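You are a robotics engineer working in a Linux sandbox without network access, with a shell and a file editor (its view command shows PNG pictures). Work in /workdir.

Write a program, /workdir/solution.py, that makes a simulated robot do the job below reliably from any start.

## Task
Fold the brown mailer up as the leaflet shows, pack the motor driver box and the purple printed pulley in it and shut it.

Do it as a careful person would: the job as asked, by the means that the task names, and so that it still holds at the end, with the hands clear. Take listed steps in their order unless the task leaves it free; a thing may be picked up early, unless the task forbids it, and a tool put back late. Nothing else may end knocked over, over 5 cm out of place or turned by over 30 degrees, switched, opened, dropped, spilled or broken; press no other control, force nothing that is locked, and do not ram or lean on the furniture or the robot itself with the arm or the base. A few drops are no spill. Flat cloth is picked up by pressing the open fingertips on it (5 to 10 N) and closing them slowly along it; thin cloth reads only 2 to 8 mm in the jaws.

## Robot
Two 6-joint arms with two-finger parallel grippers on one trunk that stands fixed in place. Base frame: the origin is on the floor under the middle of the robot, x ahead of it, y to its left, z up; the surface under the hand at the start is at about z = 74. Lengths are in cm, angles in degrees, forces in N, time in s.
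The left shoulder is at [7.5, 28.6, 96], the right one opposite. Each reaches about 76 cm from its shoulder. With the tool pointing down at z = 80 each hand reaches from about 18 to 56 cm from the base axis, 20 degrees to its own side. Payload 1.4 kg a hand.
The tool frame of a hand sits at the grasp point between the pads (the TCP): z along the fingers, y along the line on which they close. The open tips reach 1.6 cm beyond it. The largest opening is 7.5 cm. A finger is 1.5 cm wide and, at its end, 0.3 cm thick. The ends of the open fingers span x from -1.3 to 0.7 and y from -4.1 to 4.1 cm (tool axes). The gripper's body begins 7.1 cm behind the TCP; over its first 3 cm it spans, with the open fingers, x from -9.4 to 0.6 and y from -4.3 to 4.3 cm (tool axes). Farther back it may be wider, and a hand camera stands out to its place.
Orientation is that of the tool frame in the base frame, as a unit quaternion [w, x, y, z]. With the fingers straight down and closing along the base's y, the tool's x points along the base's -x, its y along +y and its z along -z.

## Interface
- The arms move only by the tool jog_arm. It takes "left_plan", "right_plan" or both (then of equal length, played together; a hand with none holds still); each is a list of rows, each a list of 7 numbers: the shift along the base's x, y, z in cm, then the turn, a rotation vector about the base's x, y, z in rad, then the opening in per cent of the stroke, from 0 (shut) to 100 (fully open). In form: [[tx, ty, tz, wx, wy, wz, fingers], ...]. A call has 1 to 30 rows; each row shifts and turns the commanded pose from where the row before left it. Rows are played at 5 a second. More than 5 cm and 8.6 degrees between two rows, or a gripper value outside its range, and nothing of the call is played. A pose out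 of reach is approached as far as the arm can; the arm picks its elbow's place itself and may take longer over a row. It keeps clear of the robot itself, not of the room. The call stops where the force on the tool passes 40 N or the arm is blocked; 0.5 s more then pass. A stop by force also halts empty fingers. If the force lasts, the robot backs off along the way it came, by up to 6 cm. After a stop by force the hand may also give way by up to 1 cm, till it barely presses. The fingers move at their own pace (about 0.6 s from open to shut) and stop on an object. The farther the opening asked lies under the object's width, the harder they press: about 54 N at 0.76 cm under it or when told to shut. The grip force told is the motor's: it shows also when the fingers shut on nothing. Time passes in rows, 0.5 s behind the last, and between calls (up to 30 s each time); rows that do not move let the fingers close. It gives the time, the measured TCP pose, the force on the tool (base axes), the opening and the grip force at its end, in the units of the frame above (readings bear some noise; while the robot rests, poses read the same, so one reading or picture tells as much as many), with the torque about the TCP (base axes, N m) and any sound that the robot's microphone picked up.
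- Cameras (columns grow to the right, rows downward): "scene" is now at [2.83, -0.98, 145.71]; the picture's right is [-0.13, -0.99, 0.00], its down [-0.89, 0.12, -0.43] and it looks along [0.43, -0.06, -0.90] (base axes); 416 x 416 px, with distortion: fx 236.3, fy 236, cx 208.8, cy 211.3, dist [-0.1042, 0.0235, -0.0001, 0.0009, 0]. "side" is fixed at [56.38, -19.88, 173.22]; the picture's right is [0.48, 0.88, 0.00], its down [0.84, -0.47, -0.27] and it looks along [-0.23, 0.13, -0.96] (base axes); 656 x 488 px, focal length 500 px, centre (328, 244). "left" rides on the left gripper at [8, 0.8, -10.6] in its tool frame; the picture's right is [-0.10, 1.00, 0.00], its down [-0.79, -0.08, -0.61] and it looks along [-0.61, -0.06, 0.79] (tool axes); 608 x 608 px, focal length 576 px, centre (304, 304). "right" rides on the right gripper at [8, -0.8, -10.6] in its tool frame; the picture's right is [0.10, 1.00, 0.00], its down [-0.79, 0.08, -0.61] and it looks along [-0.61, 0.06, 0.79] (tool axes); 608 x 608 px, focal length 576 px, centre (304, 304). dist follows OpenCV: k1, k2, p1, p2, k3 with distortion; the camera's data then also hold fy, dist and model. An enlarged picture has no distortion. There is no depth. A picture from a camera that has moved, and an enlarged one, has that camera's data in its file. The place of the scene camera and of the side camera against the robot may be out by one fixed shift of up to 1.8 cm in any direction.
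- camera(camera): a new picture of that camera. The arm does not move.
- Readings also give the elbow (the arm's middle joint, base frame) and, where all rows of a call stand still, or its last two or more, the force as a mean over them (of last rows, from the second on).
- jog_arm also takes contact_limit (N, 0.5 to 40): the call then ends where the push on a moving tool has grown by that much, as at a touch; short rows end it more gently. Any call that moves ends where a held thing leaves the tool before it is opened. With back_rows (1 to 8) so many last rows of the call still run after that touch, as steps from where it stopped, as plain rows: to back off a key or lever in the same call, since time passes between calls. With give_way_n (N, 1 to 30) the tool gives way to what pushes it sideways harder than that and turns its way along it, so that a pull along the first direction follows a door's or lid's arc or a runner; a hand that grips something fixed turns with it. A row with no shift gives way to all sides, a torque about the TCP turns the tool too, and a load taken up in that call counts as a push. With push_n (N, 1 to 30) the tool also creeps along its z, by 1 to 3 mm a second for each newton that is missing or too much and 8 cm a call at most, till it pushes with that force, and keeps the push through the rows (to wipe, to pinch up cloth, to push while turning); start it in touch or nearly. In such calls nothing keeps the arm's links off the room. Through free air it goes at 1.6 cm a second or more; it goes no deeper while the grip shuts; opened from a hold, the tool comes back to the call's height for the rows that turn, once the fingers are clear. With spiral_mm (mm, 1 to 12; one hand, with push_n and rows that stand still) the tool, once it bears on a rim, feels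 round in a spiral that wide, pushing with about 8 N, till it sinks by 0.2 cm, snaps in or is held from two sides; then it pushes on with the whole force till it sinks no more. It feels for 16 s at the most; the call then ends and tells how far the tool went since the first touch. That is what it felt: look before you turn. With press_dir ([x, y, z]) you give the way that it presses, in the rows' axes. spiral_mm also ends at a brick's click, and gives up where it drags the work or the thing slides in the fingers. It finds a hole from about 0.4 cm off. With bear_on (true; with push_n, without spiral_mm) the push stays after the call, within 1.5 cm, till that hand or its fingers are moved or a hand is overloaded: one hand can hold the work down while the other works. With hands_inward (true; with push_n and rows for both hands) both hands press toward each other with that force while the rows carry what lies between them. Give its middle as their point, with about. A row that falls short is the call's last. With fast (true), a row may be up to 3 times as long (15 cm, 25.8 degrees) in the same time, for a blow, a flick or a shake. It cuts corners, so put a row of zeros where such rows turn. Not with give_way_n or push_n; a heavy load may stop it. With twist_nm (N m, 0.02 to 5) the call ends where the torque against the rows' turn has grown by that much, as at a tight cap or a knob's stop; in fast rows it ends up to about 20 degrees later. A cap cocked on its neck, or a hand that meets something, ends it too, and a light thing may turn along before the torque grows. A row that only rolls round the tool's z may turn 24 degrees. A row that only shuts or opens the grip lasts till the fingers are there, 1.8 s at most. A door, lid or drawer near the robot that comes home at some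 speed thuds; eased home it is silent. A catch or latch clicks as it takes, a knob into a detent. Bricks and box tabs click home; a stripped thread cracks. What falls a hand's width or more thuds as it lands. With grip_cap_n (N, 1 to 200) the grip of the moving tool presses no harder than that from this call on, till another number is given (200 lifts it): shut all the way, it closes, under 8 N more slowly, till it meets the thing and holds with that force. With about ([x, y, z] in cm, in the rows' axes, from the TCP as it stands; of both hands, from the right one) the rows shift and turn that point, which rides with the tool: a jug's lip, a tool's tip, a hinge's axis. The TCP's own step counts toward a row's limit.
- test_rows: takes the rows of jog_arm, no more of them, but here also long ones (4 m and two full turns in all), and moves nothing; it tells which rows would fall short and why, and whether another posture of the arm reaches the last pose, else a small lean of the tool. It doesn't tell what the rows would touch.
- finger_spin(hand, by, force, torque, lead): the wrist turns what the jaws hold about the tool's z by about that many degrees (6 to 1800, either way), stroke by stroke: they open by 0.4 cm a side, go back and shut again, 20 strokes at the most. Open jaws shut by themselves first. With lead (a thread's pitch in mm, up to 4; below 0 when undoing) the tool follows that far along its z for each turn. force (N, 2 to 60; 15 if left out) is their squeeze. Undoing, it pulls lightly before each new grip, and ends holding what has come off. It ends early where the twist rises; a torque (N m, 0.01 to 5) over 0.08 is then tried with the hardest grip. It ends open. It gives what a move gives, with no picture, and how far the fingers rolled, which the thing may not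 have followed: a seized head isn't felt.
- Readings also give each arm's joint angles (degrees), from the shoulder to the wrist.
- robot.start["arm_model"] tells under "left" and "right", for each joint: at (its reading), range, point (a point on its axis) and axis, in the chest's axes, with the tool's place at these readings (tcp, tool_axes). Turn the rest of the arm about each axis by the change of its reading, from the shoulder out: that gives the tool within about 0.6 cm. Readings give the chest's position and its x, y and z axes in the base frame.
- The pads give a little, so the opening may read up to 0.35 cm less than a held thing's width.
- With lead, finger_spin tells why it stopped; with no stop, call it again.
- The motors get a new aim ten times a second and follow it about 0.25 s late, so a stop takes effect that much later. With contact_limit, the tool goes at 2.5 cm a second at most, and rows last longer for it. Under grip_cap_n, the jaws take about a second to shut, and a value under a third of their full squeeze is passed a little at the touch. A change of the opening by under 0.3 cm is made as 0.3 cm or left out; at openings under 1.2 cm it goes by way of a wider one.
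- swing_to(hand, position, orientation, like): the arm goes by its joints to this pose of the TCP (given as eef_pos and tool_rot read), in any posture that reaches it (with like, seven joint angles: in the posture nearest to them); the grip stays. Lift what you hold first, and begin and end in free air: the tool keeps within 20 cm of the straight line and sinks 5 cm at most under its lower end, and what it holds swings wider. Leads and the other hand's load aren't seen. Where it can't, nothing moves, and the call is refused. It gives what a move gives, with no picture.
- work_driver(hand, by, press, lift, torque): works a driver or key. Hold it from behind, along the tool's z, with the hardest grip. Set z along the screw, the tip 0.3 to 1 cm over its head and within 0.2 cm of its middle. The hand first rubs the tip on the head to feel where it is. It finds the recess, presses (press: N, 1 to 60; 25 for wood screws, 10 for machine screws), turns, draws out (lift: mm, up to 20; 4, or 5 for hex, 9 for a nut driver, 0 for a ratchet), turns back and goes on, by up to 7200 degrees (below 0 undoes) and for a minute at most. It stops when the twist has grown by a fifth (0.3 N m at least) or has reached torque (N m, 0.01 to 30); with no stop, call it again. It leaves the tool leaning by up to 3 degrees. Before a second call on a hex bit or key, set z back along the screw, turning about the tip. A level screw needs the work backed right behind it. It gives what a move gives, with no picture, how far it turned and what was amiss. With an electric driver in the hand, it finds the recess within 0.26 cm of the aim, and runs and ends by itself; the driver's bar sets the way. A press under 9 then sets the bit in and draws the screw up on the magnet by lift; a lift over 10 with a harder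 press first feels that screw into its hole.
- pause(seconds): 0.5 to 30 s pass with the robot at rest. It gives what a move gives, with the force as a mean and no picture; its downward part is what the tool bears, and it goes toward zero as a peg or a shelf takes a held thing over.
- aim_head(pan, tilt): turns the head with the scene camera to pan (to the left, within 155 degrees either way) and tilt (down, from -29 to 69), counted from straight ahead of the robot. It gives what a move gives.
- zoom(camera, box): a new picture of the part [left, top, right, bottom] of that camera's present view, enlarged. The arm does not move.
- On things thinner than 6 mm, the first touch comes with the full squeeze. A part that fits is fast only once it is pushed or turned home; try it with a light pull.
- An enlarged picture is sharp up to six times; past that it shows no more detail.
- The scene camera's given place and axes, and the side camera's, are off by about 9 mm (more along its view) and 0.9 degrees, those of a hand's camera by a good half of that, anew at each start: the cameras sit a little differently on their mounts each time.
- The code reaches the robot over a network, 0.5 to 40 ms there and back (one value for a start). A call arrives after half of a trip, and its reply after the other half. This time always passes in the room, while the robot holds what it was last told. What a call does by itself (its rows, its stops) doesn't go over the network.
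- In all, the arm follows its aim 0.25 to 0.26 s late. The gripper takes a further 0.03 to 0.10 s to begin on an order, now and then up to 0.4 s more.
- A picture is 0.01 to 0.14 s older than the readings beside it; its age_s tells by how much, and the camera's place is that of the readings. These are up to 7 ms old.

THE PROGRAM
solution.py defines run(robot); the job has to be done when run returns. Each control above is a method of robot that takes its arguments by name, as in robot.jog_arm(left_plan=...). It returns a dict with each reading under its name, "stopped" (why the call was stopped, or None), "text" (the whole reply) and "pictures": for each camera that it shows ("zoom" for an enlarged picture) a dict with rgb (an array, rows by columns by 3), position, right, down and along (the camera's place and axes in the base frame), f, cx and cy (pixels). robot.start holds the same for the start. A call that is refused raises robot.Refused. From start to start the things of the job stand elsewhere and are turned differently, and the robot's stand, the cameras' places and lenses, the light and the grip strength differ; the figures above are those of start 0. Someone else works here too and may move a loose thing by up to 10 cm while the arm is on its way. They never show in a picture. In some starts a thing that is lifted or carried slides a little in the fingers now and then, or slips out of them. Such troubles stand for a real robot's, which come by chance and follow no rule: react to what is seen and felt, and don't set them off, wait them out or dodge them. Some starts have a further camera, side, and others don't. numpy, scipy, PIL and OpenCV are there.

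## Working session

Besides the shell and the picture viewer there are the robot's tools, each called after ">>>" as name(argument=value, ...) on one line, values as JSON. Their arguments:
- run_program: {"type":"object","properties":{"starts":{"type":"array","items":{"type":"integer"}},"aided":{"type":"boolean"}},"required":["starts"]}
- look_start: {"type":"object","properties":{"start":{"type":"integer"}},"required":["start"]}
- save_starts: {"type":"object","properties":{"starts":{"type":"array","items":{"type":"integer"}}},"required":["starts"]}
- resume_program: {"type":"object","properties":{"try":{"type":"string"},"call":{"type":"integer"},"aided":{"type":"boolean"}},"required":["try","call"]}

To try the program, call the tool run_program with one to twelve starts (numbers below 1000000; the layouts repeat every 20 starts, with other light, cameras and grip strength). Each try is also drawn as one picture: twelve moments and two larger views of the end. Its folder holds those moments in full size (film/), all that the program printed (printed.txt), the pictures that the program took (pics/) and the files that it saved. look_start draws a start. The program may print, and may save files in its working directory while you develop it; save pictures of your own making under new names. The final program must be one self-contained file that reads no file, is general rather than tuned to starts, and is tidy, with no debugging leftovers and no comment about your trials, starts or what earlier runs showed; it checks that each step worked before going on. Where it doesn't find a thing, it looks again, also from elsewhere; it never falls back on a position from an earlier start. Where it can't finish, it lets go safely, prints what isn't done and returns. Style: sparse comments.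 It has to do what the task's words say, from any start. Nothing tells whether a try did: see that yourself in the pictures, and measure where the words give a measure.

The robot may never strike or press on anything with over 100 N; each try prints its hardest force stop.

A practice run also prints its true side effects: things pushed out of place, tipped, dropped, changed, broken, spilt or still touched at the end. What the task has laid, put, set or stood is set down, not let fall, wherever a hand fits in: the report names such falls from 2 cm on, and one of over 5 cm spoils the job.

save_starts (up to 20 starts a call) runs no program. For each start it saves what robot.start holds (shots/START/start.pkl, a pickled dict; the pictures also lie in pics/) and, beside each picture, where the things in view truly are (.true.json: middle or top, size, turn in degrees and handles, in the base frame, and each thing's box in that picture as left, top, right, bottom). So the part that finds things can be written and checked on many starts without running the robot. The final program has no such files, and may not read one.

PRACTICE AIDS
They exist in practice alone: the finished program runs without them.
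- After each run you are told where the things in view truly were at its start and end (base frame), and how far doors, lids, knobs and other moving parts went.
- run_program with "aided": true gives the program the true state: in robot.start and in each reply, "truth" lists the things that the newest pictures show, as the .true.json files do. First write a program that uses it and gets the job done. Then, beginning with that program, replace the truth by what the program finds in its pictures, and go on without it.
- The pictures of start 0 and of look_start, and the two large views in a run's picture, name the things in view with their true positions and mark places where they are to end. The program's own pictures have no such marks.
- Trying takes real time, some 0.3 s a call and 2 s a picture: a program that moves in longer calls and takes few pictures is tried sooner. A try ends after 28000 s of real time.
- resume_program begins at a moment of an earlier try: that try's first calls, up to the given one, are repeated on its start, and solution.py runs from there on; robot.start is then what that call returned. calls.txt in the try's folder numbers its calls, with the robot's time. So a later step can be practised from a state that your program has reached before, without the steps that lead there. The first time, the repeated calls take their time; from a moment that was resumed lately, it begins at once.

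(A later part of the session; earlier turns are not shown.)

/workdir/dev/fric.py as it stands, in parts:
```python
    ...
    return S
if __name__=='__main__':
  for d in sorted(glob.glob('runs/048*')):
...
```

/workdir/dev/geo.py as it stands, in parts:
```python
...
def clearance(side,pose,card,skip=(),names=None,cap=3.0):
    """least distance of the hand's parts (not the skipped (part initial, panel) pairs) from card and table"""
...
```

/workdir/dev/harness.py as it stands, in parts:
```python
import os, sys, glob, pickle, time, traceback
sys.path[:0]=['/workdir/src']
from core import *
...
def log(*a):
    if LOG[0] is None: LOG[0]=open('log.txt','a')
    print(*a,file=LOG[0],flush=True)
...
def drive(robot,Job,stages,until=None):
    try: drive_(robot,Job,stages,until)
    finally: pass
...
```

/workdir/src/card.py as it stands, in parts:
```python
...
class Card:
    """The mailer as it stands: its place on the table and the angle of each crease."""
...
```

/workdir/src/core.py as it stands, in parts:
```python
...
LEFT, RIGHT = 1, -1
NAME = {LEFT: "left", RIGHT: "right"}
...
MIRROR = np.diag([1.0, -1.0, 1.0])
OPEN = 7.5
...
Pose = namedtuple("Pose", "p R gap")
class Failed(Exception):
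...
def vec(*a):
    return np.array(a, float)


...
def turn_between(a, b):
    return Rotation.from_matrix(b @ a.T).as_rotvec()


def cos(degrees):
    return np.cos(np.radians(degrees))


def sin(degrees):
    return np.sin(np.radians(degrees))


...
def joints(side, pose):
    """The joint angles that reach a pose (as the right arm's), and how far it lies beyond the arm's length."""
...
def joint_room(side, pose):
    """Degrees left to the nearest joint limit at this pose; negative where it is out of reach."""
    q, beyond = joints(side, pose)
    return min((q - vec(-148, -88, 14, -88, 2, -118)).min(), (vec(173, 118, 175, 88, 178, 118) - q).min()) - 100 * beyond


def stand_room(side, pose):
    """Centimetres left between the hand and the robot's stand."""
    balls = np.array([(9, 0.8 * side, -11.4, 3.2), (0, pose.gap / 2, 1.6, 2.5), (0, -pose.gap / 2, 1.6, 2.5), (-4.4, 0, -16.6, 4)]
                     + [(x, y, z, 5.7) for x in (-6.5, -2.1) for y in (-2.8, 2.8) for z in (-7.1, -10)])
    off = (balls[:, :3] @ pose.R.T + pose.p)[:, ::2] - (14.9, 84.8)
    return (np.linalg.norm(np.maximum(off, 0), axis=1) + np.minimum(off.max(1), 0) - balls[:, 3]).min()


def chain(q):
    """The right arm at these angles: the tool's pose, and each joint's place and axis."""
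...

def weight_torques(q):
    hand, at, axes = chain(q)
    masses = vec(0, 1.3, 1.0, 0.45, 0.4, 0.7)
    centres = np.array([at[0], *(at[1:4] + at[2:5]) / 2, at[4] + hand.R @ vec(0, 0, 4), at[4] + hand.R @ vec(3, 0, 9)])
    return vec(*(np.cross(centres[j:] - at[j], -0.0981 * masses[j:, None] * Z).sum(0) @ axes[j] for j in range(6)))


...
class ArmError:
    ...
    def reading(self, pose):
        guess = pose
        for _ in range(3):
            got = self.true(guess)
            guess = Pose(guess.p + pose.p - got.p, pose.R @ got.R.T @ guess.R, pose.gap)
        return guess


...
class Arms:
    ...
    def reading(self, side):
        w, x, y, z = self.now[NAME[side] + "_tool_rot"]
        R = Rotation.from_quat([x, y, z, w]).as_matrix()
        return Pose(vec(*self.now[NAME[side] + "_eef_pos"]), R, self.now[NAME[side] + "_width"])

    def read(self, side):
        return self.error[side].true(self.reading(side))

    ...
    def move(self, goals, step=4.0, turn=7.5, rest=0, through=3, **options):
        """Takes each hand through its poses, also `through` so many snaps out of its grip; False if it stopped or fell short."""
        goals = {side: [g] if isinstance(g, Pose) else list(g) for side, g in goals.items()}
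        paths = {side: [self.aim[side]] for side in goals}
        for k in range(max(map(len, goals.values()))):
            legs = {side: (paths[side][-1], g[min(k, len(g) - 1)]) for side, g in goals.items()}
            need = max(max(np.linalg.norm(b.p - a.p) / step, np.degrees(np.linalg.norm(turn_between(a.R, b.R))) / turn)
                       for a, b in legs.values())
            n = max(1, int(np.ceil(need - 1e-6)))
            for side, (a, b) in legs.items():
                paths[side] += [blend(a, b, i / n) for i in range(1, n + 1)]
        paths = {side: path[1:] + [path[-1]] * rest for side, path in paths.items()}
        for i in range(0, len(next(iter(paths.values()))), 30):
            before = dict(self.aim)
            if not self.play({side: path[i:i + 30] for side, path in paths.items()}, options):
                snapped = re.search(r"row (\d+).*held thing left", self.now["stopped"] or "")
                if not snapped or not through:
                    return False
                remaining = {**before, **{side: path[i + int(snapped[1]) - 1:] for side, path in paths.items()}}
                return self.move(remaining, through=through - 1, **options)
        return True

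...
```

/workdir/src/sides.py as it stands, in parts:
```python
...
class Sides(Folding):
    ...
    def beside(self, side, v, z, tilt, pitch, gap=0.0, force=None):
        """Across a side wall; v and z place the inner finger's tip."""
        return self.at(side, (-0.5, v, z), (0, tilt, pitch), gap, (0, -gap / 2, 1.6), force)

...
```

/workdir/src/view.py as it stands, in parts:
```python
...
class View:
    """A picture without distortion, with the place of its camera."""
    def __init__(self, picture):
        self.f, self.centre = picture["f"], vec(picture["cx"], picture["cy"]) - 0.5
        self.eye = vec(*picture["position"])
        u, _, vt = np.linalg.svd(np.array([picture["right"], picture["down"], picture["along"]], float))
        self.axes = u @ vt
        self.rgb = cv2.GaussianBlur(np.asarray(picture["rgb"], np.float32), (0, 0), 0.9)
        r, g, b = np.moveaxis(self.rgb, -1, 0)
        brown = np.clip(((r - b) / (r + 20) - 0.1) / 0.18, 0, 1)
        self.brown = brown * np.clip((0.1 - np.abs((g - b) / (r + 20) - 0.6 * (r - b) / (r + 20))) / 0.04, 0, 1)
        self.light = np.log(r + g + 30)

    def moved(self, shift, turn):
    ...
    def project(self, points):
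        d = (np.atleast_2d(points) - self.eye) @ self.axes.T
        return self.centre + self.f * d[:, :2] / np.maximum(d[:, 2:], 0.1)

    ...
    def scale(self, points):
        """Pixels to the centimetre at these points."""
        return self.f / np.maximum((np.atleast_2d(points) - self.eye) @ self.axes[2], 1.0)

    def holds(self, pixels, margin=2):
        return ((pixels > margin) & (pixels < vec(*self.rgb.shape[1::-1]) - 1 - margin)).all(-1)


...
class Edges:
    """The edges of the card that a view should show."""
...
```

```bash
cd /workdir; cat dev/l.sh dev/sum.py; python3 dev/sum.py 076; grep -n "pry_wi" runs/076_start14/log.txt | head -14 | cut -c1-200; echo; grep -n "pry_wi" runs/076_start3/log.txt | head -8 | cut -c1-200
```

```text
#!/bin/bash
# l.sh [from-pattern] : log of last run
d=${D:-$(ls -d /workdir/runs/* | tail -1)}; echo $d; sed -n "/${1:-.}/,\$p" $d/log.txt | grep -v ' look ' | cut -c1-${W:-200}; tail -5 $d/printed.txt
import sys,glob,re,os
# sum.py NNN [stage,stage] : one block per run of that number
for d in sorted(glob.glob(f'/workdir/runs/{sys.argv[1]}_*')):
    L=open(d+'/log.txt').read().split('\n'); prev={}; out=[]
    for i,l in enumerate(L):
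        m=re.match(r'(\d+) (=\w+|error): (M\S+)(.*)',l)
        if m:
            now=dict(re.findall(r'(\w+)=(-?\d+)',m[4])); ch=[f'{k}{v}' for k,v in now.items() if abs(int(v)-int(prev.get(k,0)))>=3]
            prev.update({k:v for k,v in now.items() if abs(int(v)-int(prev.get(k,0)))>=3})
            t=re.search(r' z\S+ t\S+',m[4])
            out.append(f"{m[2][1:]}@{m[1]}"+(' '+m[3] if m[2] in('=calibrate','=square_up','=slide_to_work','=set_box','=seat2','=stop','=home','error') else '')+(t[0] if t else '')+(' '+' '.join(ch) if ch else ''))
        elif '!!' in l and 'heard' not in l and 'held thing' not in l: out.append('!'+l.strip()[3:70])
        elif l.startswith('FAIL'): out.append(l[:170])
    print(os.path.basename(d),'| '.join(out),'\n')
076_start0 calibrate@55 M30.0,-4.5,-14| lanes@56| square_up@66 M30.2,-7.3,-3| take_wing@86 Rwing48| slide_to_work@96 M34.4,-6.5,-3 back28 lid5 Rwing24| crease_back@114 back92 Lbe-28 lid11 Rbe-28| raise_front@131 back80 front87 Lbe-15 lid8 Rbe-22 Rwing-2| set_box@135 M36.8,-7.1,-1| ears1@153 Rbe82 Rfe83| nudge1@158 back91| raise1@168 back86 Rbe88 Rfe88 Rinner6 Router80 Rtop7| roll1@180 Rinner99 Router90 Rtop80| seat1@187 back90 front90| change_hands@197 back87 lid2| ears2@215 Lbe82 Lfe82| raise2@225 Lbe88 Lfe88 Linner6 Louter78 Ltop7| roll2@238 Linner99 Louter90 Ltop80| seat2@247 M36.5,-4.4,8| pack1@267 lid5| pack2@283 lid2| wing1@297 Lwing49| sq1@303 back90 Lwing87 lid5| wing2@321 lid8 Rwing49| sq2@327 Rwing87| stop@336 M35.1,-0.7,1| tuck@345 lid5 tuck37| entry@363 lid61 tuck120| !371 ['right OOR: row 4 (row 4: joint 4 at its end (1 is at the shou| home@373 M35.4,-0.7,1 lid91 tuck88 

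076_start12 !25 ["left OOR: row 3 (row 3: the arm can't take that pose from this| !46 ['right OOR: row 2 (row 2: joint 4 at its end (1 is at the shoul| calibrate@47 M40.8,1.6,-20| lanes@48| FAIL square_up41 Failed('the blank could not be laid straight') 

076_start14 !31 ['left OOR: row 2 (row 2: joint 4 at its end (1 is at the should| calibrate@51 M39.6,1.4,17| lanes@52| square_up@70 M31.2,5.7,5| FAIL take_wing95 Failed("the lid's wing could not be lifted") 

076_start18 calibrate@53 M32.0,-2.1,-29| lanes@54| square_up@72 M31.0,-4.1,-6| take_wing@141 Rwing48| slide_to_work@151 M35.3,-3.4,-3 back30 Rwing36| crease_back@169 back90 Lbe-29 Rbe-29| raise_front@186 back86 Lbe-22 Rbe-21| set_box@190 M35.4,-3.3,-3| !202 ['stopped in row 3 (right hand): the force on the tool passed i| FAIL ears19 ears43 sweep_ear35 Failed('an arm was stopped: stopped in row 3 (right hand): the force on the tool passed its limit at 69 N (the readings are from after the  

076_start3 calibrate@55 M30.6,7.0,-13| lanes@56| square_up@66 M30.3,8.0,-4| take_wing@85 Lwing48| slide_to_work@95 M34.5,7.1,4 back30 Lwing24| crease_back@113 back91 Lbe-32 Rbe-32| raise_front@130 back84 front88 Lbe-22 Rbe-19| set_box@134 M36.9,8.0,1| ears1@152 back81 Lbe81 Lfe82| nudge1@157 back91| raise1@167 back86 Lbe88 Lfe89 Linner6 Louter81 Ltop7| roll1@179 Linner100 Louter90 Ltop79| seat1@186| change_hands@196| ears2@214 back89 Rbe82 Rfe83| raise2@224 Rfe88 Rinner6 Router80 Rtop7| !227 ['right OOR: row 2 (row 2: the arm would meet the other arm; sh| FAIL roll216 roll_side88 Failed('an arm was stopped: out of reach') 

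076_start5 calibrate@49 M35.8,8.4,24| lanes@50| square_up@68 M31.6,8.1,6| take_wing@86 Lwing48| slide_to_work@96 M34.6,7.2,4 back29 Lwing24| crease_back@114 back90 Lbe-29 Rbe-29| raise_front@131 back86 front86 Lbe-21 Rbe-17| set_box@135 M37.5,7.7,2 z0.1 t2| ears1@153 back78 Lbe80 Lfe83| nudge1@158 back90| raise1@168 back84 Lbe88 Lfe88 Linner6 Louter80 Ltop7| roll1@180 Linner103 Louter90 Ltop76| seat1@187 back88 Linner99 Ltop80| change_hands@197| ears2@215 Rbe81 Rfe84| raise2@225 Rbe88 Rfe88 Rinner6 Router80 Rtop6| !228 ['right OOR: row 2 (row 2: the arm would meet the other arm; sh| FAIL roll216 roll_side88 Failed('an arm was stopped: out of reach') 

21:75 pry_wi52: | l 17.5,12.5,0.4 e0.2,-0.1,0.7 r0,-1,-0 F-1,0,1 w4.5 f+/T-0.2 | r 15.8,-5.0,-0.2 e6.5,5.6,8.9 r14,-12,1 F-2,-1,24 w7.5 f+/T-0.7 f+/lid*@1 f-/T-0.5 f-/back0.2@1 f-/lid*@0
22:76 pry_wi53: | l 16.4,1.9,3.3 e-0.0,0.0,0.4 r1,-1,0 F5,-2,-2 w4.5  | r 16.0,-4.4,0.1 e6.5,1.6,8.0 r7,-11,-3 F-2,-8,24 w7.5 f+/T-0.4 f+/lid*@0 f-/T-0.3 f-/lid*@0
23:77 pry_wi56: | l 16.5,1.6,4.7 e-0.2,0.0,-0.2 r1,-0,0 F0,-0,-2 w4.5  | r 16.0,-4.4,0.1 e6.5,1.6,8.0 r7,-11,-3 F-1,-8,24 w7.5 f+/T-0.4 f+/lid*@0 f-/T-0.3 f-/lid*@0
24:78 pry_wi56: | l 16.5,1.7,5.2 e-0.2,-0.0,-0.2 r1,-0,0 F1,-0,-1 w4.5  | r 16.0,-4.4,0.1 e6.5,1.7,8.0 r7,-11,-2 F-1,-7,24 w7.5 f+/T-0.4 f+/lid*@0 f-/T-0.3 f-/lid*@0
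25:79 pry_wi56: | l 16.8,3.0,5.2 e-0.2,-0.4,0.1 r0,-0,-0 F3,-1,-1 w4.5  | r 16.0,-4.5,0.0 e6.5,2.5,8.2 r8,-11,-2 F-1,-6,25 w7.5 f+/T-0.4 f+/lid*@0 f-/T-0.3 f-/lid*@0
26:80 pry_wi56: | l 16.9,3.7,5.4 e-0.2,-0.3,0.1 r0,-0,-0 F-1,-1,0 w4.5  | r 15.9,-4.5,-0.1 e6.5,2.7,8.3 r9,-11,-1 F0,-5,23 w7.5 f+/T-0.5 f+/lid*@0 f-/T-0.3 f-/lid*@0
27:81 pry_wi56: | l 16.9,4.5,5.3 e-0.3,-0.3,-0.0 r0,0,-0 F-2,0,-1 w4.5  | r 16.0,-4.5,-0.0 e6.5,3.1,8.4 r9,-11,-1 F-1,-5,24 w7.5 f+/T-0.4 f+/lid*@0 f-/T-0.3 f-/lid*@0
28:82 pry_wi56: | l 16.9,4.4,5.7 e-0.3,-0.2,-0.0 r1,-0,-0 F-0,-0,-1 w4.5  | r 16.0,-4.5,0.0 e6.5,3.1,8.4 r9,-11,-1 F-1,-6,24 w7.5 f+/T-0.4 f+/lid*@0 f-/T-0.3 f-/lid*@0
29:83 pry_wi61: | l 17.8,11.8,3.8 e0.1,-0.4,0.6 r0,-1,-0 F-4,0,0 w4.5  | r 15.7,-4.9,-0.3 e6.5,5.6,8.8 r14,-12,1 F-1,0,24 w7.5 f+/T-0.7 f+/lid*@1 f-/T-0.5 f-/back0.2@1 f-/lid*@0
38:100 pry_wi52: | l 17.3,12.4,0.4 e-0.0,-0.2,0.7 r0,-1,-0 F-0,-1,0 w4.5 f+/T-0.2 | r 15.6,-4.9,-0.3 e6.4,5.6,8.9 r14,-12,1 F2,0,24 w7.5 f+/T-0.7 f+/lid*@1 f-/T-0.5 f-/back0.1@1 f-/lid*@0
39:101 pry_wi53: | l 16.3,1.9,3.4 e-0.1,0.1,0.5 r1,-1,-0 F-1,1,1 w4.5  | r 15.7,-4.3,0.1 e6.3,1.7,8.0 r7,-11,-2 F-1,-6,22 w7.5 f+/T-0.4 f+/lid*@0 f-/T-0.2 f-/back0.3@1 f-/lid*@0
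40:102 pry_wi56: | l 16.5,1.6,4.8 e-0.2,0.1,-0.1 r1,-0,-0 F-4,2,-0 w4.5  | r 15.7,-4.3,0.1 e6.3,1.7,8.0 r7,-11,-2 F-1,-7,23 w7.5 f+/T-0.4 f+/lid*@0 f-/T-0.2 f-/back0.3@1 f-/lid*@0
41:103 pry_wi56: | l 16.4,1.7,5.3 e-0.3,-0.0,-0.1 r1,0,-0 F-3,1,-3 w4.5  | r 15.7,-4.3,0.1 e6.3,1.8,8.1 r7,-11,-2 F-1,-8,24 w7.5 f+/T-0.4 f+/lid*@0 f-/T-0.2 f-/back0.3@1 f-/lid*@0
42:104 pry_wi56: | l 16.6,3.2,5.3 e-0.4,-0.3,0.2 r0,0,-0 F-1,0,0 w4.5  | r 15.8,-4.4,0.0 e6.3,2.6,8.3 r8,-11,-2 F-2,-5,24 w7.5 f+/T-0.4 f+/lid*@0 f-/T-0.3 f-/back0.3@1 f-/lid*@0

16:71 pry_wi52: | l 17.3,12.6,0.5 e-0.0,0.1,0.9 r-0,-0,0 F-8,1,3 w4.5 f+/T-0.1 | r 15.7,-5.2,-0.6 e6.0,6.7,8.2 r15,-11,1 F-2,-2,24 w7.5 f+/T-1.0 f+/lid*@1 f-/T-0.8 f-/back*@1 f-/lid*@1
17:72 pry_wi53: | l 17.1,9.7,0.8 e0.9,7.9,-1.3 r14,-1,2 F1,17,2 w4.7 f+/T-0.0 f+/Lwing*@0 | r 15.7,-4.7,-0.3 e5.6,2.5,7.1 r7,-8,-2 F-1,-6,23 w7.5 f+/T-0.8 f+/lid*@1 f-/T-0.6 f-/back0.2@1 f-/lid*@0
18:73 pry_wi56: Lwing=8 | l 17.1,9.7,1.6 e0.6,8.1,-2.6 r15,-1,2 F-1,17,-0 w4.7 f+/Lwing*@0 | r 15.7,-4.8,-0.3 e5.6,2.5,7.1 r7,-8,-2 F-3,-9,23 w7.5 f+/T-0.8 f+/lid*@1 f-/T-0.6 f-/back0.1@1 f-/lid*@0
19:74 pry_wi56: Lwing=24 | l 17.1,9.3,2.8 e0.6,7.8,-1.9 r15,-0,2 F-0,16,2 w4.7 f+/Lwing0.1@0 | r 15.7,-4.7,-0.3 e5.6,2.5,7.1 r7,-8,-2 F-1,-6,22 w7.5 f+/T-0.8 f+/lid*@1 f-/T-0.6 f-/back0.1@1 f-/lid*@0
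20:75 pry_wi56: Lwing=44 | l 17.1,8.6,4.3 e0.2,4.7,-0.1 r9,1,2 F8,8,3 w4.6 f+/Lwing0.2@0 | r 15.8,-4.8,-0.4 e5.7,3.7,7.5 r9,-9,-1 F-6,-7,24 w7.5 f+/T-0.8 f+/lid*@1 f-/T-0.6 f-/back0.2@1 f-/lid*@1
21:76 pry_wi61: Lwing=20 | l 17.4,11.8,3.9 e-0.3,-0.4,-0.2 r-0,1,-0 F-7,0,-0 w4.5  | r 15.8,-5.3,-0.5 e6.2,6.6,8.3 r15,-11,1 F-4,-3,25 w7.5 f+/T-1.0 f+/lid*@1 f-/T-0.8 f-/back0.2@1 f-/lid*@1
```

```bash
cd /workdir; grep -n "raise_\|=crease\|slide_" runs/076_start18/log.txt | sed -n '5,20p' | cut -c1-210; echo; grep "raise_1" runs/076_start0/log.txt | sed -n '3,8p' | cut -c1-210
```

```text
71:147 slide_107: M35.2,-3.4,-3 back=34 lid=1 Rwing=26 | r 14.9,-9.3,7.1 e-0.2,0.1,-0.1 r-0,0,-0 F-4,2,2 w0.2 f+/Rwing0.2@2 f-/Rwing*@2
72:148 slide_108: M35.3,-3.4,-3 back=30 Rwing=36 | r 14.9,-9.2,7.1 e-0.1,0.1,-0.0 r-0,-0,-0 F-1,0,0 w4.0 
73:149 slide_109: | r 14.3,-14.4,9.6 e-0.3,0.2,-0.4 r-0,1,-0 F-2,0,0 w4.0 
74:151 =slide_to_work: M35.3,-3.4,-3 back=30? Rwing=36 
75:CK slide_to_work call 151 clock 236 real 21
95:169 =crease_back: M35.2,-3.4,-3 back=90 Lbe=-29? Rbe=-29 Rwing=37 
97:170 raise_151: | r 1.3,-13.3,16.0 e0.1,0.1,-0.2 r0,0,-0 F1,1,2 w6.0 
98:171 raise_152: | r 4.2,-9.3,11.2 e-0.1,0.1,-0.2 r-0,0,0 F-2,-1,0 w6.0 
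99:172 raise_153: M35.3,-3.4,-3 | r 4.2,-9.2,11.2 e0.0,0.2,-0.1 r0,0,0 F-1,-0,0 w0.2 f+/Rwing*@2 f-/Rwing0.1@2
100:173 raise_154: M36.1,-3.2,-3 z2.8 t25 back=76 Lbe=-22 lid=-2 Rbe=-14 Rwing=40 | r 11.4,-9.2,9.5 e0.1,0.4,0.3 r1,-1,0 F-7,-0,2 w0.2 
101:176 raise_157: M35.8,-3.1,-3 z1.9 t15 back=66 | l -5.3,5.7,6.4 e-0.2,0.2,-0.1 r0,-0,0 F-0,0,2 w7.5 
102:177 raise_158: | l -4.3,5.5,7.1 e-0.3,-0.0,0.0 r-0,-0,0 F-1,1,0 w0.0 
103:178 raise_160: M35.5,-3.3,-3 back=82 lid=2 Rbe=-21 Rwing=30 | l -4.9,5.8,1.7 e-0.2,0.0,0.3 r-0,-0,0 F-6,2,0 w0.0  | r 6.0,-9.2,11.2 e-0.1,0.1,-0.2 r0,1,0 F6,1,0 w0.2 f+/Rwing*@2 f-/Rwing0.1@2
104:179 raise_162: | l -5.9,7.0,0.6 e0.2,-0.1,0.5 r-1,-0,0 F-1,3,2 w0.0 f+/T+0.3 f+/base0.2@0 f+/front*@0 f-/T+0.3 f-/front*@-0
105:181 raise_164: back=89 Rwing=-19 | r 5.9,-9.5,11.2 e0.1,0.1,-0.2 r-0,-1,-0 F-3,0,-1 w0.2 f+/Rwing*@2 f-/Rwing*@2
106:182 raise_165: M35.4,-3.3,-3 back=86 lid=-0 Rwing=0 | r 6.6,-9.5,11.2 e0.2,0.1,-0.2 r-0,-0,0 F3,-0,0 w0.2 f+/Rwing0.2@1 f-/Rwing*@2

117 raise_153: M34.6,-6.6,-2 | r 3.3,-9.4,11.2 e0.0,0.0,0.0 r0,0,0 F-2,-1,-0 w0.2 f+/Rwing*@2 f-/Rwing0.1@2
118 raise_154: M35.6,-5.7,-5 z3.8 t34 back=76 lid=7 Rbe=-26 Rwing=35 | r 11.8,-9.3,9.5 e0.3,0.2,0.3 r1,-1,-0 F-7,-1,-0 w0.2 
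121 raise_157: M35.6,-5.8,-5 z3.8 t34 Lbe=-11 | l -5.7,6.0,6.5 e-0.3,0.3,-0.0 r0,0,1 F-1,0,2 w7.5 
122 raise_158: M36.0,-6.1,-5 z3.9 t39 back=82 front=23 Lbe=-3 Louter=3 | l -4.5,5.8,7.6 e0.2,-0.1,0.5 r-1,-1,1 F-1,0,2 w0.2 
123 raise_160: M35.3,-5.7,-7 z0.8 t6 back=79 front=84 Lbe=-15 lid=12 Rbe=-22 Rwing=27 | l -5.5,5.6,1.6 e-0.2,0.1,0.2 r1,-1,-1 F-1,-0,4 w0.2 f+/front*@0 f-/front*@1 | r 6.6,-9.3,11.5 e0.4,-0.0,0.0 r-0,-0,0 F4,1,
124 raise_162: M35.3,-5.6,-7 z0.3 t2 back=75 front=86 | l -5.5,5.6,0.8 e1.0,-1.2,0.9 r-2,-3,-1 F1,-2,3 w0.2 f+/base0.2@0 f+/front*@3 f+/Lfear0.1@6 f-/base0.3@0 f-/front*@3 f-/Lfear0.2@6
```

```bash
cd /workdir
ls runs/076_start0/v | tr '\n' ' '; ls runs/07[56]*/v/*.pkl | wc -l; cat dev/geo.py | head -50; cat dev/sheet.py
```

```text
057_square_up.pkl 065_square_up.pkl 069_take_wing.pkl 081_take_wing.pkl 095_slide_to_work.pkl 099_crease_back.pkl 113_crease_back.pkl 119_raise_front.pkl 125_raise_front.pkl 130_raise_front.pkl 134_set_box.pkl 152_ears.pkl 157_nudge_back.pkl 163_raise_side.pkl 167_raise_side.pkl 179_roll_side.pkl 186_seat_side.pkl 196_change_hands.pkl 214_ears.pkl 220_raise_side.pkl 224_raise_side.pkl 237_roll_side.pkl 244_seat_side.pkl 260_put.pkl 266_put.pkl 275_put.pkl 281_put.pkl 288_hold_front.pkl 296_crease_wing.pkl 302_squeeze_wing.pkl 307_wing2.pkl 312_hold_front.pkl 320_crease_wing.pkl 326_squeeze_wing.pkl 331_stop.pkl 335_back_stop.pkl 344_crease_tuck.pkl 369_press_home.pkl 372_home.pkl 214
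from card import *
from scipy.spatial import ConvexHull
def box(x0,x1,y0,y1,z0,z1): return np.array([(x,y,z) for x in(x0,x1) for y in(y0,y1) for z in(z0,z1)],float)
def cyl(c,r,z0,z1): return np.array([(c[0]+r*cos(a),c[1]+r*sin(a),z) for a in range(0,360,30) for z in(z0,z1)],float)
def parts(side,gap):
    P={}
    for n,s in(('f+',side),('f-',-side)):
        P[n]=np.array([(x,s*(gap/2+y),z) for z,xs,t in((1.6,(-.6,.65),.3),(-5.0,(-6.5,.65),2.1),(-7.1,(-8.4,.65),2.1)) for x in xs for y in(0,t)])
    P['body']=box(-9.4,.6,-4.5,4.5,-10.1,-7.1); P['motor']=cyl((-4.42,0),3.2,-20,-10.1)
    P['cam']=box(7,11.2,.8*side-2.1,.8*side+2.1,-13.6,-9.4); P['rod']=box(-1,8,-.8,.8,-14,-12.5)
    return P
def faces(V):
    h=ConvexHull(V,qhull_options='QJ'); return V[h.simplices]
def cloud(V,d):
    out=[]
    for a,b,c in faces(V):
        n=int(max(np.linalg.norm(b-a),np.linalg.norm(c-a),np.linalg.norm(c-b))/d)+1
        i,j=np.mgrid[0:n+1,0:n+1].reshape(2,-1); k=i+j<=n
        out.append(a+np.outer(i[k]/n,b-a)+np.outer(j[k]/n,c-a))
    P=np.vstack(out); return P[np.unique((P/d*1.5).round(),axis=0,return_index=True)[1]]
_C={}
def clouds(side,gap):
    k=side,round(gap,1)
    if k not in _C: _C[k]={n:cloud(V,.3 if n[0]=='f' else .7) for n,V in parts(*k).items()}
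    return _C[k]
def pname(k): return k if isinstance(k,str) else 'RxL'[k[1]+1]+''.join(w[0] for w in k[0].split()[:-1])+k[0].split()[-1]
def pdist(outline,L):
    a=np.array(outline); b=np.roll(a,-1,0); uv=L[:,None,:2]
    t=np.clip(((uv-a)*(b-a)).sum(2)/(((b-a)**2).sum(1)+1e-9),0,1)
    e=np.linalg.norm(uv-a-t[...,None]*(b-a),axis=2).min(1)*~inside(outline,L)
    return np.hypot(e,np.maximum(np.abs(L[:,2])-THICK/2,0))
def contacts(side,pose,card,near=.35):
    out=[]
    for n,C in clouds(side,pose.gap).items():
        W=C@pose.R.T+pose.p
        if W[:,2].min()<TABLE+near: out.append(f'{n}/T{W[:,2].min()-TABLE:+.1f}')
        for (k,p),R,t in zip(PANELS.items(),card.R,card.t):
            L=(W-t)@R; m=np.abs(L[:,2])<near+.2
            if not m.any(): continue
            d=pdist(p[3],L[m])
            if d.min()<near:
                hit=d<=d.min()+.03; c=C[m][hit]
                out.append(f"{n}/{pname(k)}"+(f"{d.min():.1f}" if d.min()>.04 else '*')+f"@{1.6-c[:,2].mean():.0f}")
    return ' '.join(out)
def clearance(side,pose,card,skip=(),names=None,cap=3.0):
    """least distance of the hand's parts (not the skipped (part initial, panel) pairs) from card and table"""
    best=(cap,'')
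    for n,C in clouds(side,pose.gap).items():
        if names and n[0] not in names: continue
        W=C@pose.R.T+pose.p
import sys,glob,cv2,numpy as np,os
# usage: sheet.py cols size files/globs...
cols,size=int(sys.argv[1]),int(sys.argv[2])
fs=[f for g in sys.argv[3:] for f in sorted(glob.glob(g))]
rows=(len(fs)+cols-1)//cols
W=np.zeros((rows*size,cols*size,3),np.uint8)
for i,f in enumerate(fs):
    im=cv2.imread(f); k=size/max(im.shape[:2]); im=cv2.resize(im,None,fx=k,fy=k,interpolation=cv2.INTER_AREA if k<1 else cv2.INTER_CUBIC)[:size,:size]
    g=float(os.environ.get('G',1))
    if g!=1: im=(255*(im/255)**(1/g)).astype(np.uint8)
    cv2.putText(im,os.path.basename(f)[:-4],(3,im.shape[0]-5),0,0.45,(255,0,0),1,cv2.LINE_AA)
    W[i//cols*size:i//cols*size+im.shape[0],i%cols*size:i%cols*size+im.shape[1]]=im
cv2.imwrite('/workdir/v/a.png',W); print(len(fs),W.shape)
```

```bash
cd /workdir; grep -n "227 \[" runs/076_start3/log.txt | cut -c1-250; cat > dev/exp_g.py <<'E'
from exp import *
import exp
class Job(exp.Job):
    def roll2(s):
        side,h=-s.lead,s.lead; a=s.arms
        def rows(k,poses):
            P=[a.sent[k]]+[a.error[k].reading(p) for p in poses]
            return [[*map(float,b.p-c.p),*map(float,turn_between(c.R,b.R)),float(100*b.gap/OPEN)] for c,b in zip(P,P[1:])]
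        def down(angle, tilt):
            v, z = 8.67 - 4.3 * cos(angle) - 0.14 * sin(angle), 6 - 4.3 * sin(angle)
            return s.beside(side, v, z, tilt, 26, (9.5 - v) / cos(tilt) + (6 - z) * max(0, -sin(tilt)))
        for y in (8,0,-5):
          s.card=Card(36.5,y,0,s.card.angles)
          for u,pitch in ((-.5,26),(-2.5,26),(-.5,40),(-2,40),(-2,48),(1,20)):
            H=s.at(h,(u,9,2.5),(0,0,pitch),0)
            T=list(range(10,-32,-2)); 
            r=s.robot.test_rows(**{NAME[h]+'_plan':rows(h,[H]*len(T)),NAME[side]+'_plan':rows(side,[down(62,t) for t in T])})
            m=re.search(r'row (\d+)',r['text'])
            log(y,u,pitch,'tilt',T[int(m[1])-1] if m else None,f'room {joint_room(h,H):.0f} stand {stand_room(h,H):.1f}',r['text'][:110].replace('\n',' ') if y==8 and u==-.5 else '',geo.clearance(h,H,s.card,names='bmcr'))
        raise Failed('x')
E
cat > solution.py <<'E'
import sys; sys.path[:0]=['/workdir/dev']
import harness, exp_g as exp
def run(robot): harness.drive(robot, exp.Job, exp.STAGES)
E
```

```text
163:   !! 227 ['right OOR: row 2 (row 2: the arm would meet the other arm; short by 0.6 cm and 4
```

>>> resume_program(try="076_start3", call=224, aided=true)

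```text
start 3: the program ran to its end; ended at 334 s after 18 calls; force stops 0; side effects: post box right inner is still touched; post box left side is still touched; post box left inner is still touched; picture: runs/077_start3/film.png
truly, at the start (base frame, cm): brown mailer middle [30.6, 7.0, 74.1], turned -103.0 degrees; motor driver box middle [47.5, 45.5, 74.9], turned 92.0 degrees; brown mailer inside top [31.0, 6.9, 74.3], turned -103.0 degrees; purple printed pulley middle [45.7, -17.6, 74.8], turned 167.0 degrees; teal t-shirt middle [56.9, -37.0, 77.5], its own corners (two of the hem, then the upper outer ends) [[48.8, -36.6, 74.2], [56.4, -34.7, 74.1], [58.5, -46.9, 74.1], [50.8, -29.7, 74.3]], the middle of its top edge [66.1, -42.3, 74.2], 17% lying open; brown mailer left inner wall middle [34.9, 25.3, 74.1], turned to 0.0 degrees (shut 90.0, open 0.0); brown mailer left front ear middle [25.2, 20.0, 74.1], turned to -0.0 degrees (shut 90.0, open 0.0); brown mailer left wall top middle [34.2, 22.2, 74.1], turned to 0.0 degrees (shut 90.0, open 0.0); napkin middle [54.6, 58.8, 76.2], its own corners [[44.9, 60.8, 75.0], [49.1, 50.5, 74.1], [51.6, 51.9, 74.1], [65.3, 68.3, 74.1]], 23% lying open; brown mailer right inner wall middle [26.2, -11.3, 74.1], turned to 0.0 degrees (shut 90.0, open 0.0); brown mailer left outer wall middle [33.4, 19.0, 74.1], turned to -0.0 degrees (shut 90.0, open 0.0); brown mailer right wall top middle [27.0, -8.1, 74.1], turned to 0.0 degrees (shut 90.0, open 0.0); brown mailer right lid wing middle [44.3, -6.9, 74.1], turned to 0.0 degrees (shut 90.0, open 0.0); brown mailer right back ear middle [36.0, -5.9, 74.1], turned to 0.0 degrees (shut 90.0, open 0.0)
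truly, at the end (base frame, cm): brown mailer middle [36.6, 7.8, 74.2], turned -90.0 degrees; motor driver box middle [47.5, 45.5, 74.9], turned 92.0 degrees; brown mailer inside top [37.0, 7.8, 74.3], turned -90.0 degrees; purple printed pulley middle [45.7, -17.6, 74.8], turned 167.0 degrees; brown mailer left inner wall middle [36.6, 16.5, 77.3], turned to 99.7 degrees (shut 90.0, open 0.0); brown mailer left outer wall middle [36.6, 17.2, 77.1], turned to 90.2 degrees (shut 90.0, open 0.0); brown mailer left front ear middle [33.5, 16.8, 77.0], turned to 89.7 degrees (shut 90.0, open 0.0); brown mailer left wall top middle [36.6, 16.8, 80.1], turned to 80.7 degrees (shut 90.0, open 0.0); brown mailer right inner wall middle [36.6, -2.4, 83.6], turned to 5.7 degrees (shut 90.0, open 0.0); brown mailer left back ear middle [39.7, 16.8, 77.0], turned to 89.7 degrees (shut 90.0, open 0.0); brown mailer right wall top middle [36.6, -2.5, 80.4], turned to 6.4 degrees (shut 90.0, open 0.0); brown mailer right lid wing middle [42.4, -2.5, 85.4], turned to 0.1 degrees (shut 90.0, open 0.0); brown mailer right outer wall middle [36.6, -2.0, 77.2], turned to 80.4 degrees (shut 90.0, open 0.0); brown mailer right front ear middle [33.5, -1.2, 77.1], turned to 88.6 degrees (shut 90.0, open 0.0); brown mailer front wall middle [31.1, 7.8, 77.1], turned to 88.8 degrees (shut 90.0, open 0.0); brown mailer left lid wing middle [42.4, 18.2, 85.3], turned to 0.5 degrees (shut 90.0, open 0.0)
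truly, parts that move: brown mailer left inner wall turns from 90 (shut) to 0 (open) degrees: 0 at the start, -0.1 to 112 on the way, 99.7 at the end; brown mailer left front ear turns from 90 (shut) to 0 (open) degrees: -0 at the start, -0 to 160.6 on the way, 89.7 at the end; brown mailer left wall top turns from 90 (shut) to 0 (open) degrees: 0 at the start, 0 to 99.1 on the way, 80.7 at the end; brown mailer right inner wall turns from 90 (shut) to 0 (open) degrees: 0 at the start, 0 to 8.5 on the way, 5.7 at the end; brown mailer left outer wall turns from 90 (shut) to 0 (open) degrees: -0 at the start, -0.1 to 90.4 on the way, 90.2 at the end; brown mailer right wall top turns from 90 (shut) to 0 (open) degrees: 0 at the start, -0.2 to 9.5 on the way, 6.4 at the end; brown mailer right lid wing turns from 90 (shut) to 0 (open) degrees: 0 at the start, 0 to 0.1 on the way, 0.1 at the end; brown mailer right back ear turns from 90 (shut) to 0 (open) degrees: 0 at the start, -56 to 159.3 on the way, 81.5 at the end
```

```bash
cd /workdir; W=220 dev/l.sh
```

```text
/workdir/runs/077_start3
nearest checkpoint 0.09999999999999787
resumed after raise2 224
8 -0.5 26 tilt -16 room 38 stand 4.1 right hand would fall short: row 14, 15, 16, 17, 18, 19, 20, 21 (row 14: the arm would meet the other arm; sho (np.float64(1.618675573150524), 'body/Lwing')
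8 -2.5 26 tilt -12 room 34 stand 2.1  (3.0, '')
8 -0.5 40 tilt -12 room 25 stand 2.6 right hand would fall short: row 12, 13, 14, 15, 16, 17, 18, 19, 20, 21 (row 12: the arm would meet the other  (np.float64(2.923140450818639), 'body/Ltop')
8 -2 40 tilt -18 room 22 stand 1.1  (3.0, '')
8 -2 48 tilt -28 room 16 stand 0.7  (np.float64(1.5372146246006366), 'cam/T')
8 1 20 tilt -22 room 48 stand 6.5  (np.float64(0.0), 'body/Lwing')
0 -0.5 26 tilt -8 room 50 stand 4.1  (np.float64(1.618675573150524), 'body/Lwing')
0 -2.5 26 tilt -10 room 47 stand 2.1  (3.0, '')
0 -0.5 40 tilt -16 room 38 stand 2.6  (np.float64(2.923140450818639), 'body/Ltop')
0 -2 40 tilt -20 room 36 stand 1.1  (3.0, '')
0 -2 48 tilt -26 room 30 stand 0.7  (np.float64(1.5372146246006366), 'cam/T')
0 1 20 tilt -20 room 60 stand 6.5  (np.float64(0.0), 'body/Lwing')
-5 -0.5 26 tilt -10 room 60 stand 4.1  (np.float64(1.618675573150524), 'body/Lwing')
-5 -2.5 26 tilt -12 room 57 stand 2.1  (3.0, '')
-5 -0.5 40 tilt -18 room 48 stand 2.6  (np.float64(2.923140450818639), 'body/Ltop')
-5 -2 40 tilt -20 room 46 stand 1.1  (3.0, '')
-5 -2 48 tilt -26 room 41 stand 0.7  (np.float64(1.5372146246006366), 'cam/T')
-5 1 20 tilt -16 room 64 stand 6.5  (np.float64(0.0), 'body/Lwing')
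FAIL roll220 Failed('x')
242 error: M36.6,7.8,0 back=89? front=89 Lbe=90 Lfe=90 Linner=100 Louter=90 Ltop=81 Rbe=82? Rfe=89 Rinner=6 Router=80 Rtop=6 
```

```bash
cd /workdir; cat > dev/lk.py <<'E'
import sys,glob,pickle,os
sys.path[:0]=['/workdir/src','/workdir/dev']
from job import *
np.set_printoptions(precision=2, suppress=True, linewidth=220)
def load(f):
    rgb,ff,centre,eye,axes,true,hands,prior=pickle.load(open(f,'rb'))[:8]
    v=View.__new__(View); v.f,v.centre,v.eye,v.axes=ff,centre,eye,axes
    v.rgb=rgb.astype(np.float32); v.shade()
    return v,true,{k:Pose(*p) for k,p in hands.items()},prior
def draw(v,cards,colors=((0,255,0),(255,0,0)),crop=None):
    im=np.ascontiguousarray(v.rgb.astype(np.uint8))
    if hasattr(v,'hidden'): im[v.hidden>0]=(im[v.hidden>0]*0.6+vec(0,0,100)).astype(np.uint8)
    for c,col in zip(cards,colors):
        for p in Edges(v,c).pixel: cv2.circle(im,(int(p[0]+.5),int(p[1]+.5)),1,col,-1)
    return im[:,:,::-1]
def sheet(ims,names,cols,size):
    W=np.zeros(((len(ims)+cols-1)//cols*size,cols*size,3),np.uint8)
    for i,(im,n) in enumerate(zip(ims,names)):
        im=cv2.resize(im,(size,size),interpolation=cv2.INTER_AREA); cv2.putText(im,n,(3,size-5),0,0.45,(0,255,255),1,cv2.LINE_AA)
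        W[i//cols*size:(i//cols+1)*size,i%cols*size:(i%cols+1)*size]=im
    cv2.imwrite('/workdir/v/a.png',W)
if __name__=='__main__':
    fs=[f for g in sys.argv[3:] for f in sorted(glob.glob('/workdir/runs/'+g))]; ims=[]
    for f in fs:
        v,true,hands,prior=load(f); v.hide(hands); ims.append(draw(v,[true]))
    print(v.rgb.shape); sheet(ims,[f.split('/')[-3][4:]+' '+f.split('/')[-1][:-4] for f in fs],int(sys.argv[1]),int(sys.argv[2]))
E
python3 - <<'E'
import re
p='/workdir/src/view.py'; s=open(p).read()
s=s.replace('''        self.rgb = cv2.GaussianBlur(np.asarray(picture["rgb"], np.float32), (0, 0), 0.9)
        r, g, b''','''        self.rgb = cv2.GaussianBlur(np.asarray(picture["rgb"], np.float32), (0, 0), 0.9)
        self.shade()

    def shade(self):
        self.hidden = np.zeros(self.rgb.shape[:2], np.uint8)
        r, g, b''')
s=s.replace('''    def holds(self, pixels, margin=2):
        return ((pixels > margin) & (pixels < vec(*self.rgb.shape[1::-1]) - 1 - margin)).all(-1)
''','''    def hide(self, hands):
        """Marks what the arms cover."""
        for side, pose in hands.items():
            for centres, radius in arm_shapes(side, pose):
                if ((centres - self.eye) @ self.axes[2]).min() > 5:
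                    ring = np.array([(cos(a), sin(a)) for a in range(0, 360, 30)]) * (radius + 0.5)
                    points = self.project(centres)[:, None] + self.scale(centres)[:, None, None] * ring
                    cv2.fillConvexPoly(self.hidden, cv2.convexHull(points.reshape(-1, 2).astype(np.int32)), 1)

    def holds(self, pixels, margin=2):
        within = ((pixels > margin) & (pixels < vec(*self.rgb.shape[1::-1]) - 1 - margin)).all(-1)
        column, row = np.moveaxis(pixels * within[..., None], -1, 0).astype(int)
        return within & (self.hidden[row, column] == 0)
''')
open(p,'w').write(s)
p='/workdir/src/core.py'; s=open(p).read()
s=s.replace('''def weight_torques(q):''','''def arm_shapes(side, pose):
    """An arm at this pose of its tool, as rounded convex parts: (corners, radius)."""
    at = chain(joints(side, pose)[0])[1] @ (MIRROR if side == LEFT else np.eye(3))
    half = pose.gap / 2
    hand = [([(x, s * (half + y), z) for z, back, thick in ((1.6, -0.6, 0.3), (-7.1, -8.4, 2.1)) for x in (back, 0.65) for y in (0, thick)], 0.1)
            for s in NAME]
    hand += [([(x, y, z) for x in (-8.9, 0.1) for y in (-4.2, 4.2) for z in (-7.6, -10)], 0.7), ([(-4.4, 0, -10), (-4.4, 0, -17)], 3.8),
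             ([(9, 0.8 * side, -11.4)], 3.2), ([(9, 0.8 * side, -13), (-1, 0, -13)], 1.8)]
    return ([(np.array(corners) @ pose.R.T + pose.p, radius) for corners, radius in hand]
            + [(at[i:i + 2], radius) for i, radius in ((1, 4.5), (2, 4.5), (3, 4.2))])


def weight_torques(q):''')
open(p,'w').write(s)
E
python3 dev/lk.py 4 380 076_start0/v/{069,099,119,125,152,163,179,214,260,296,335,369}*
```

```text
(416, 416, 3)
```

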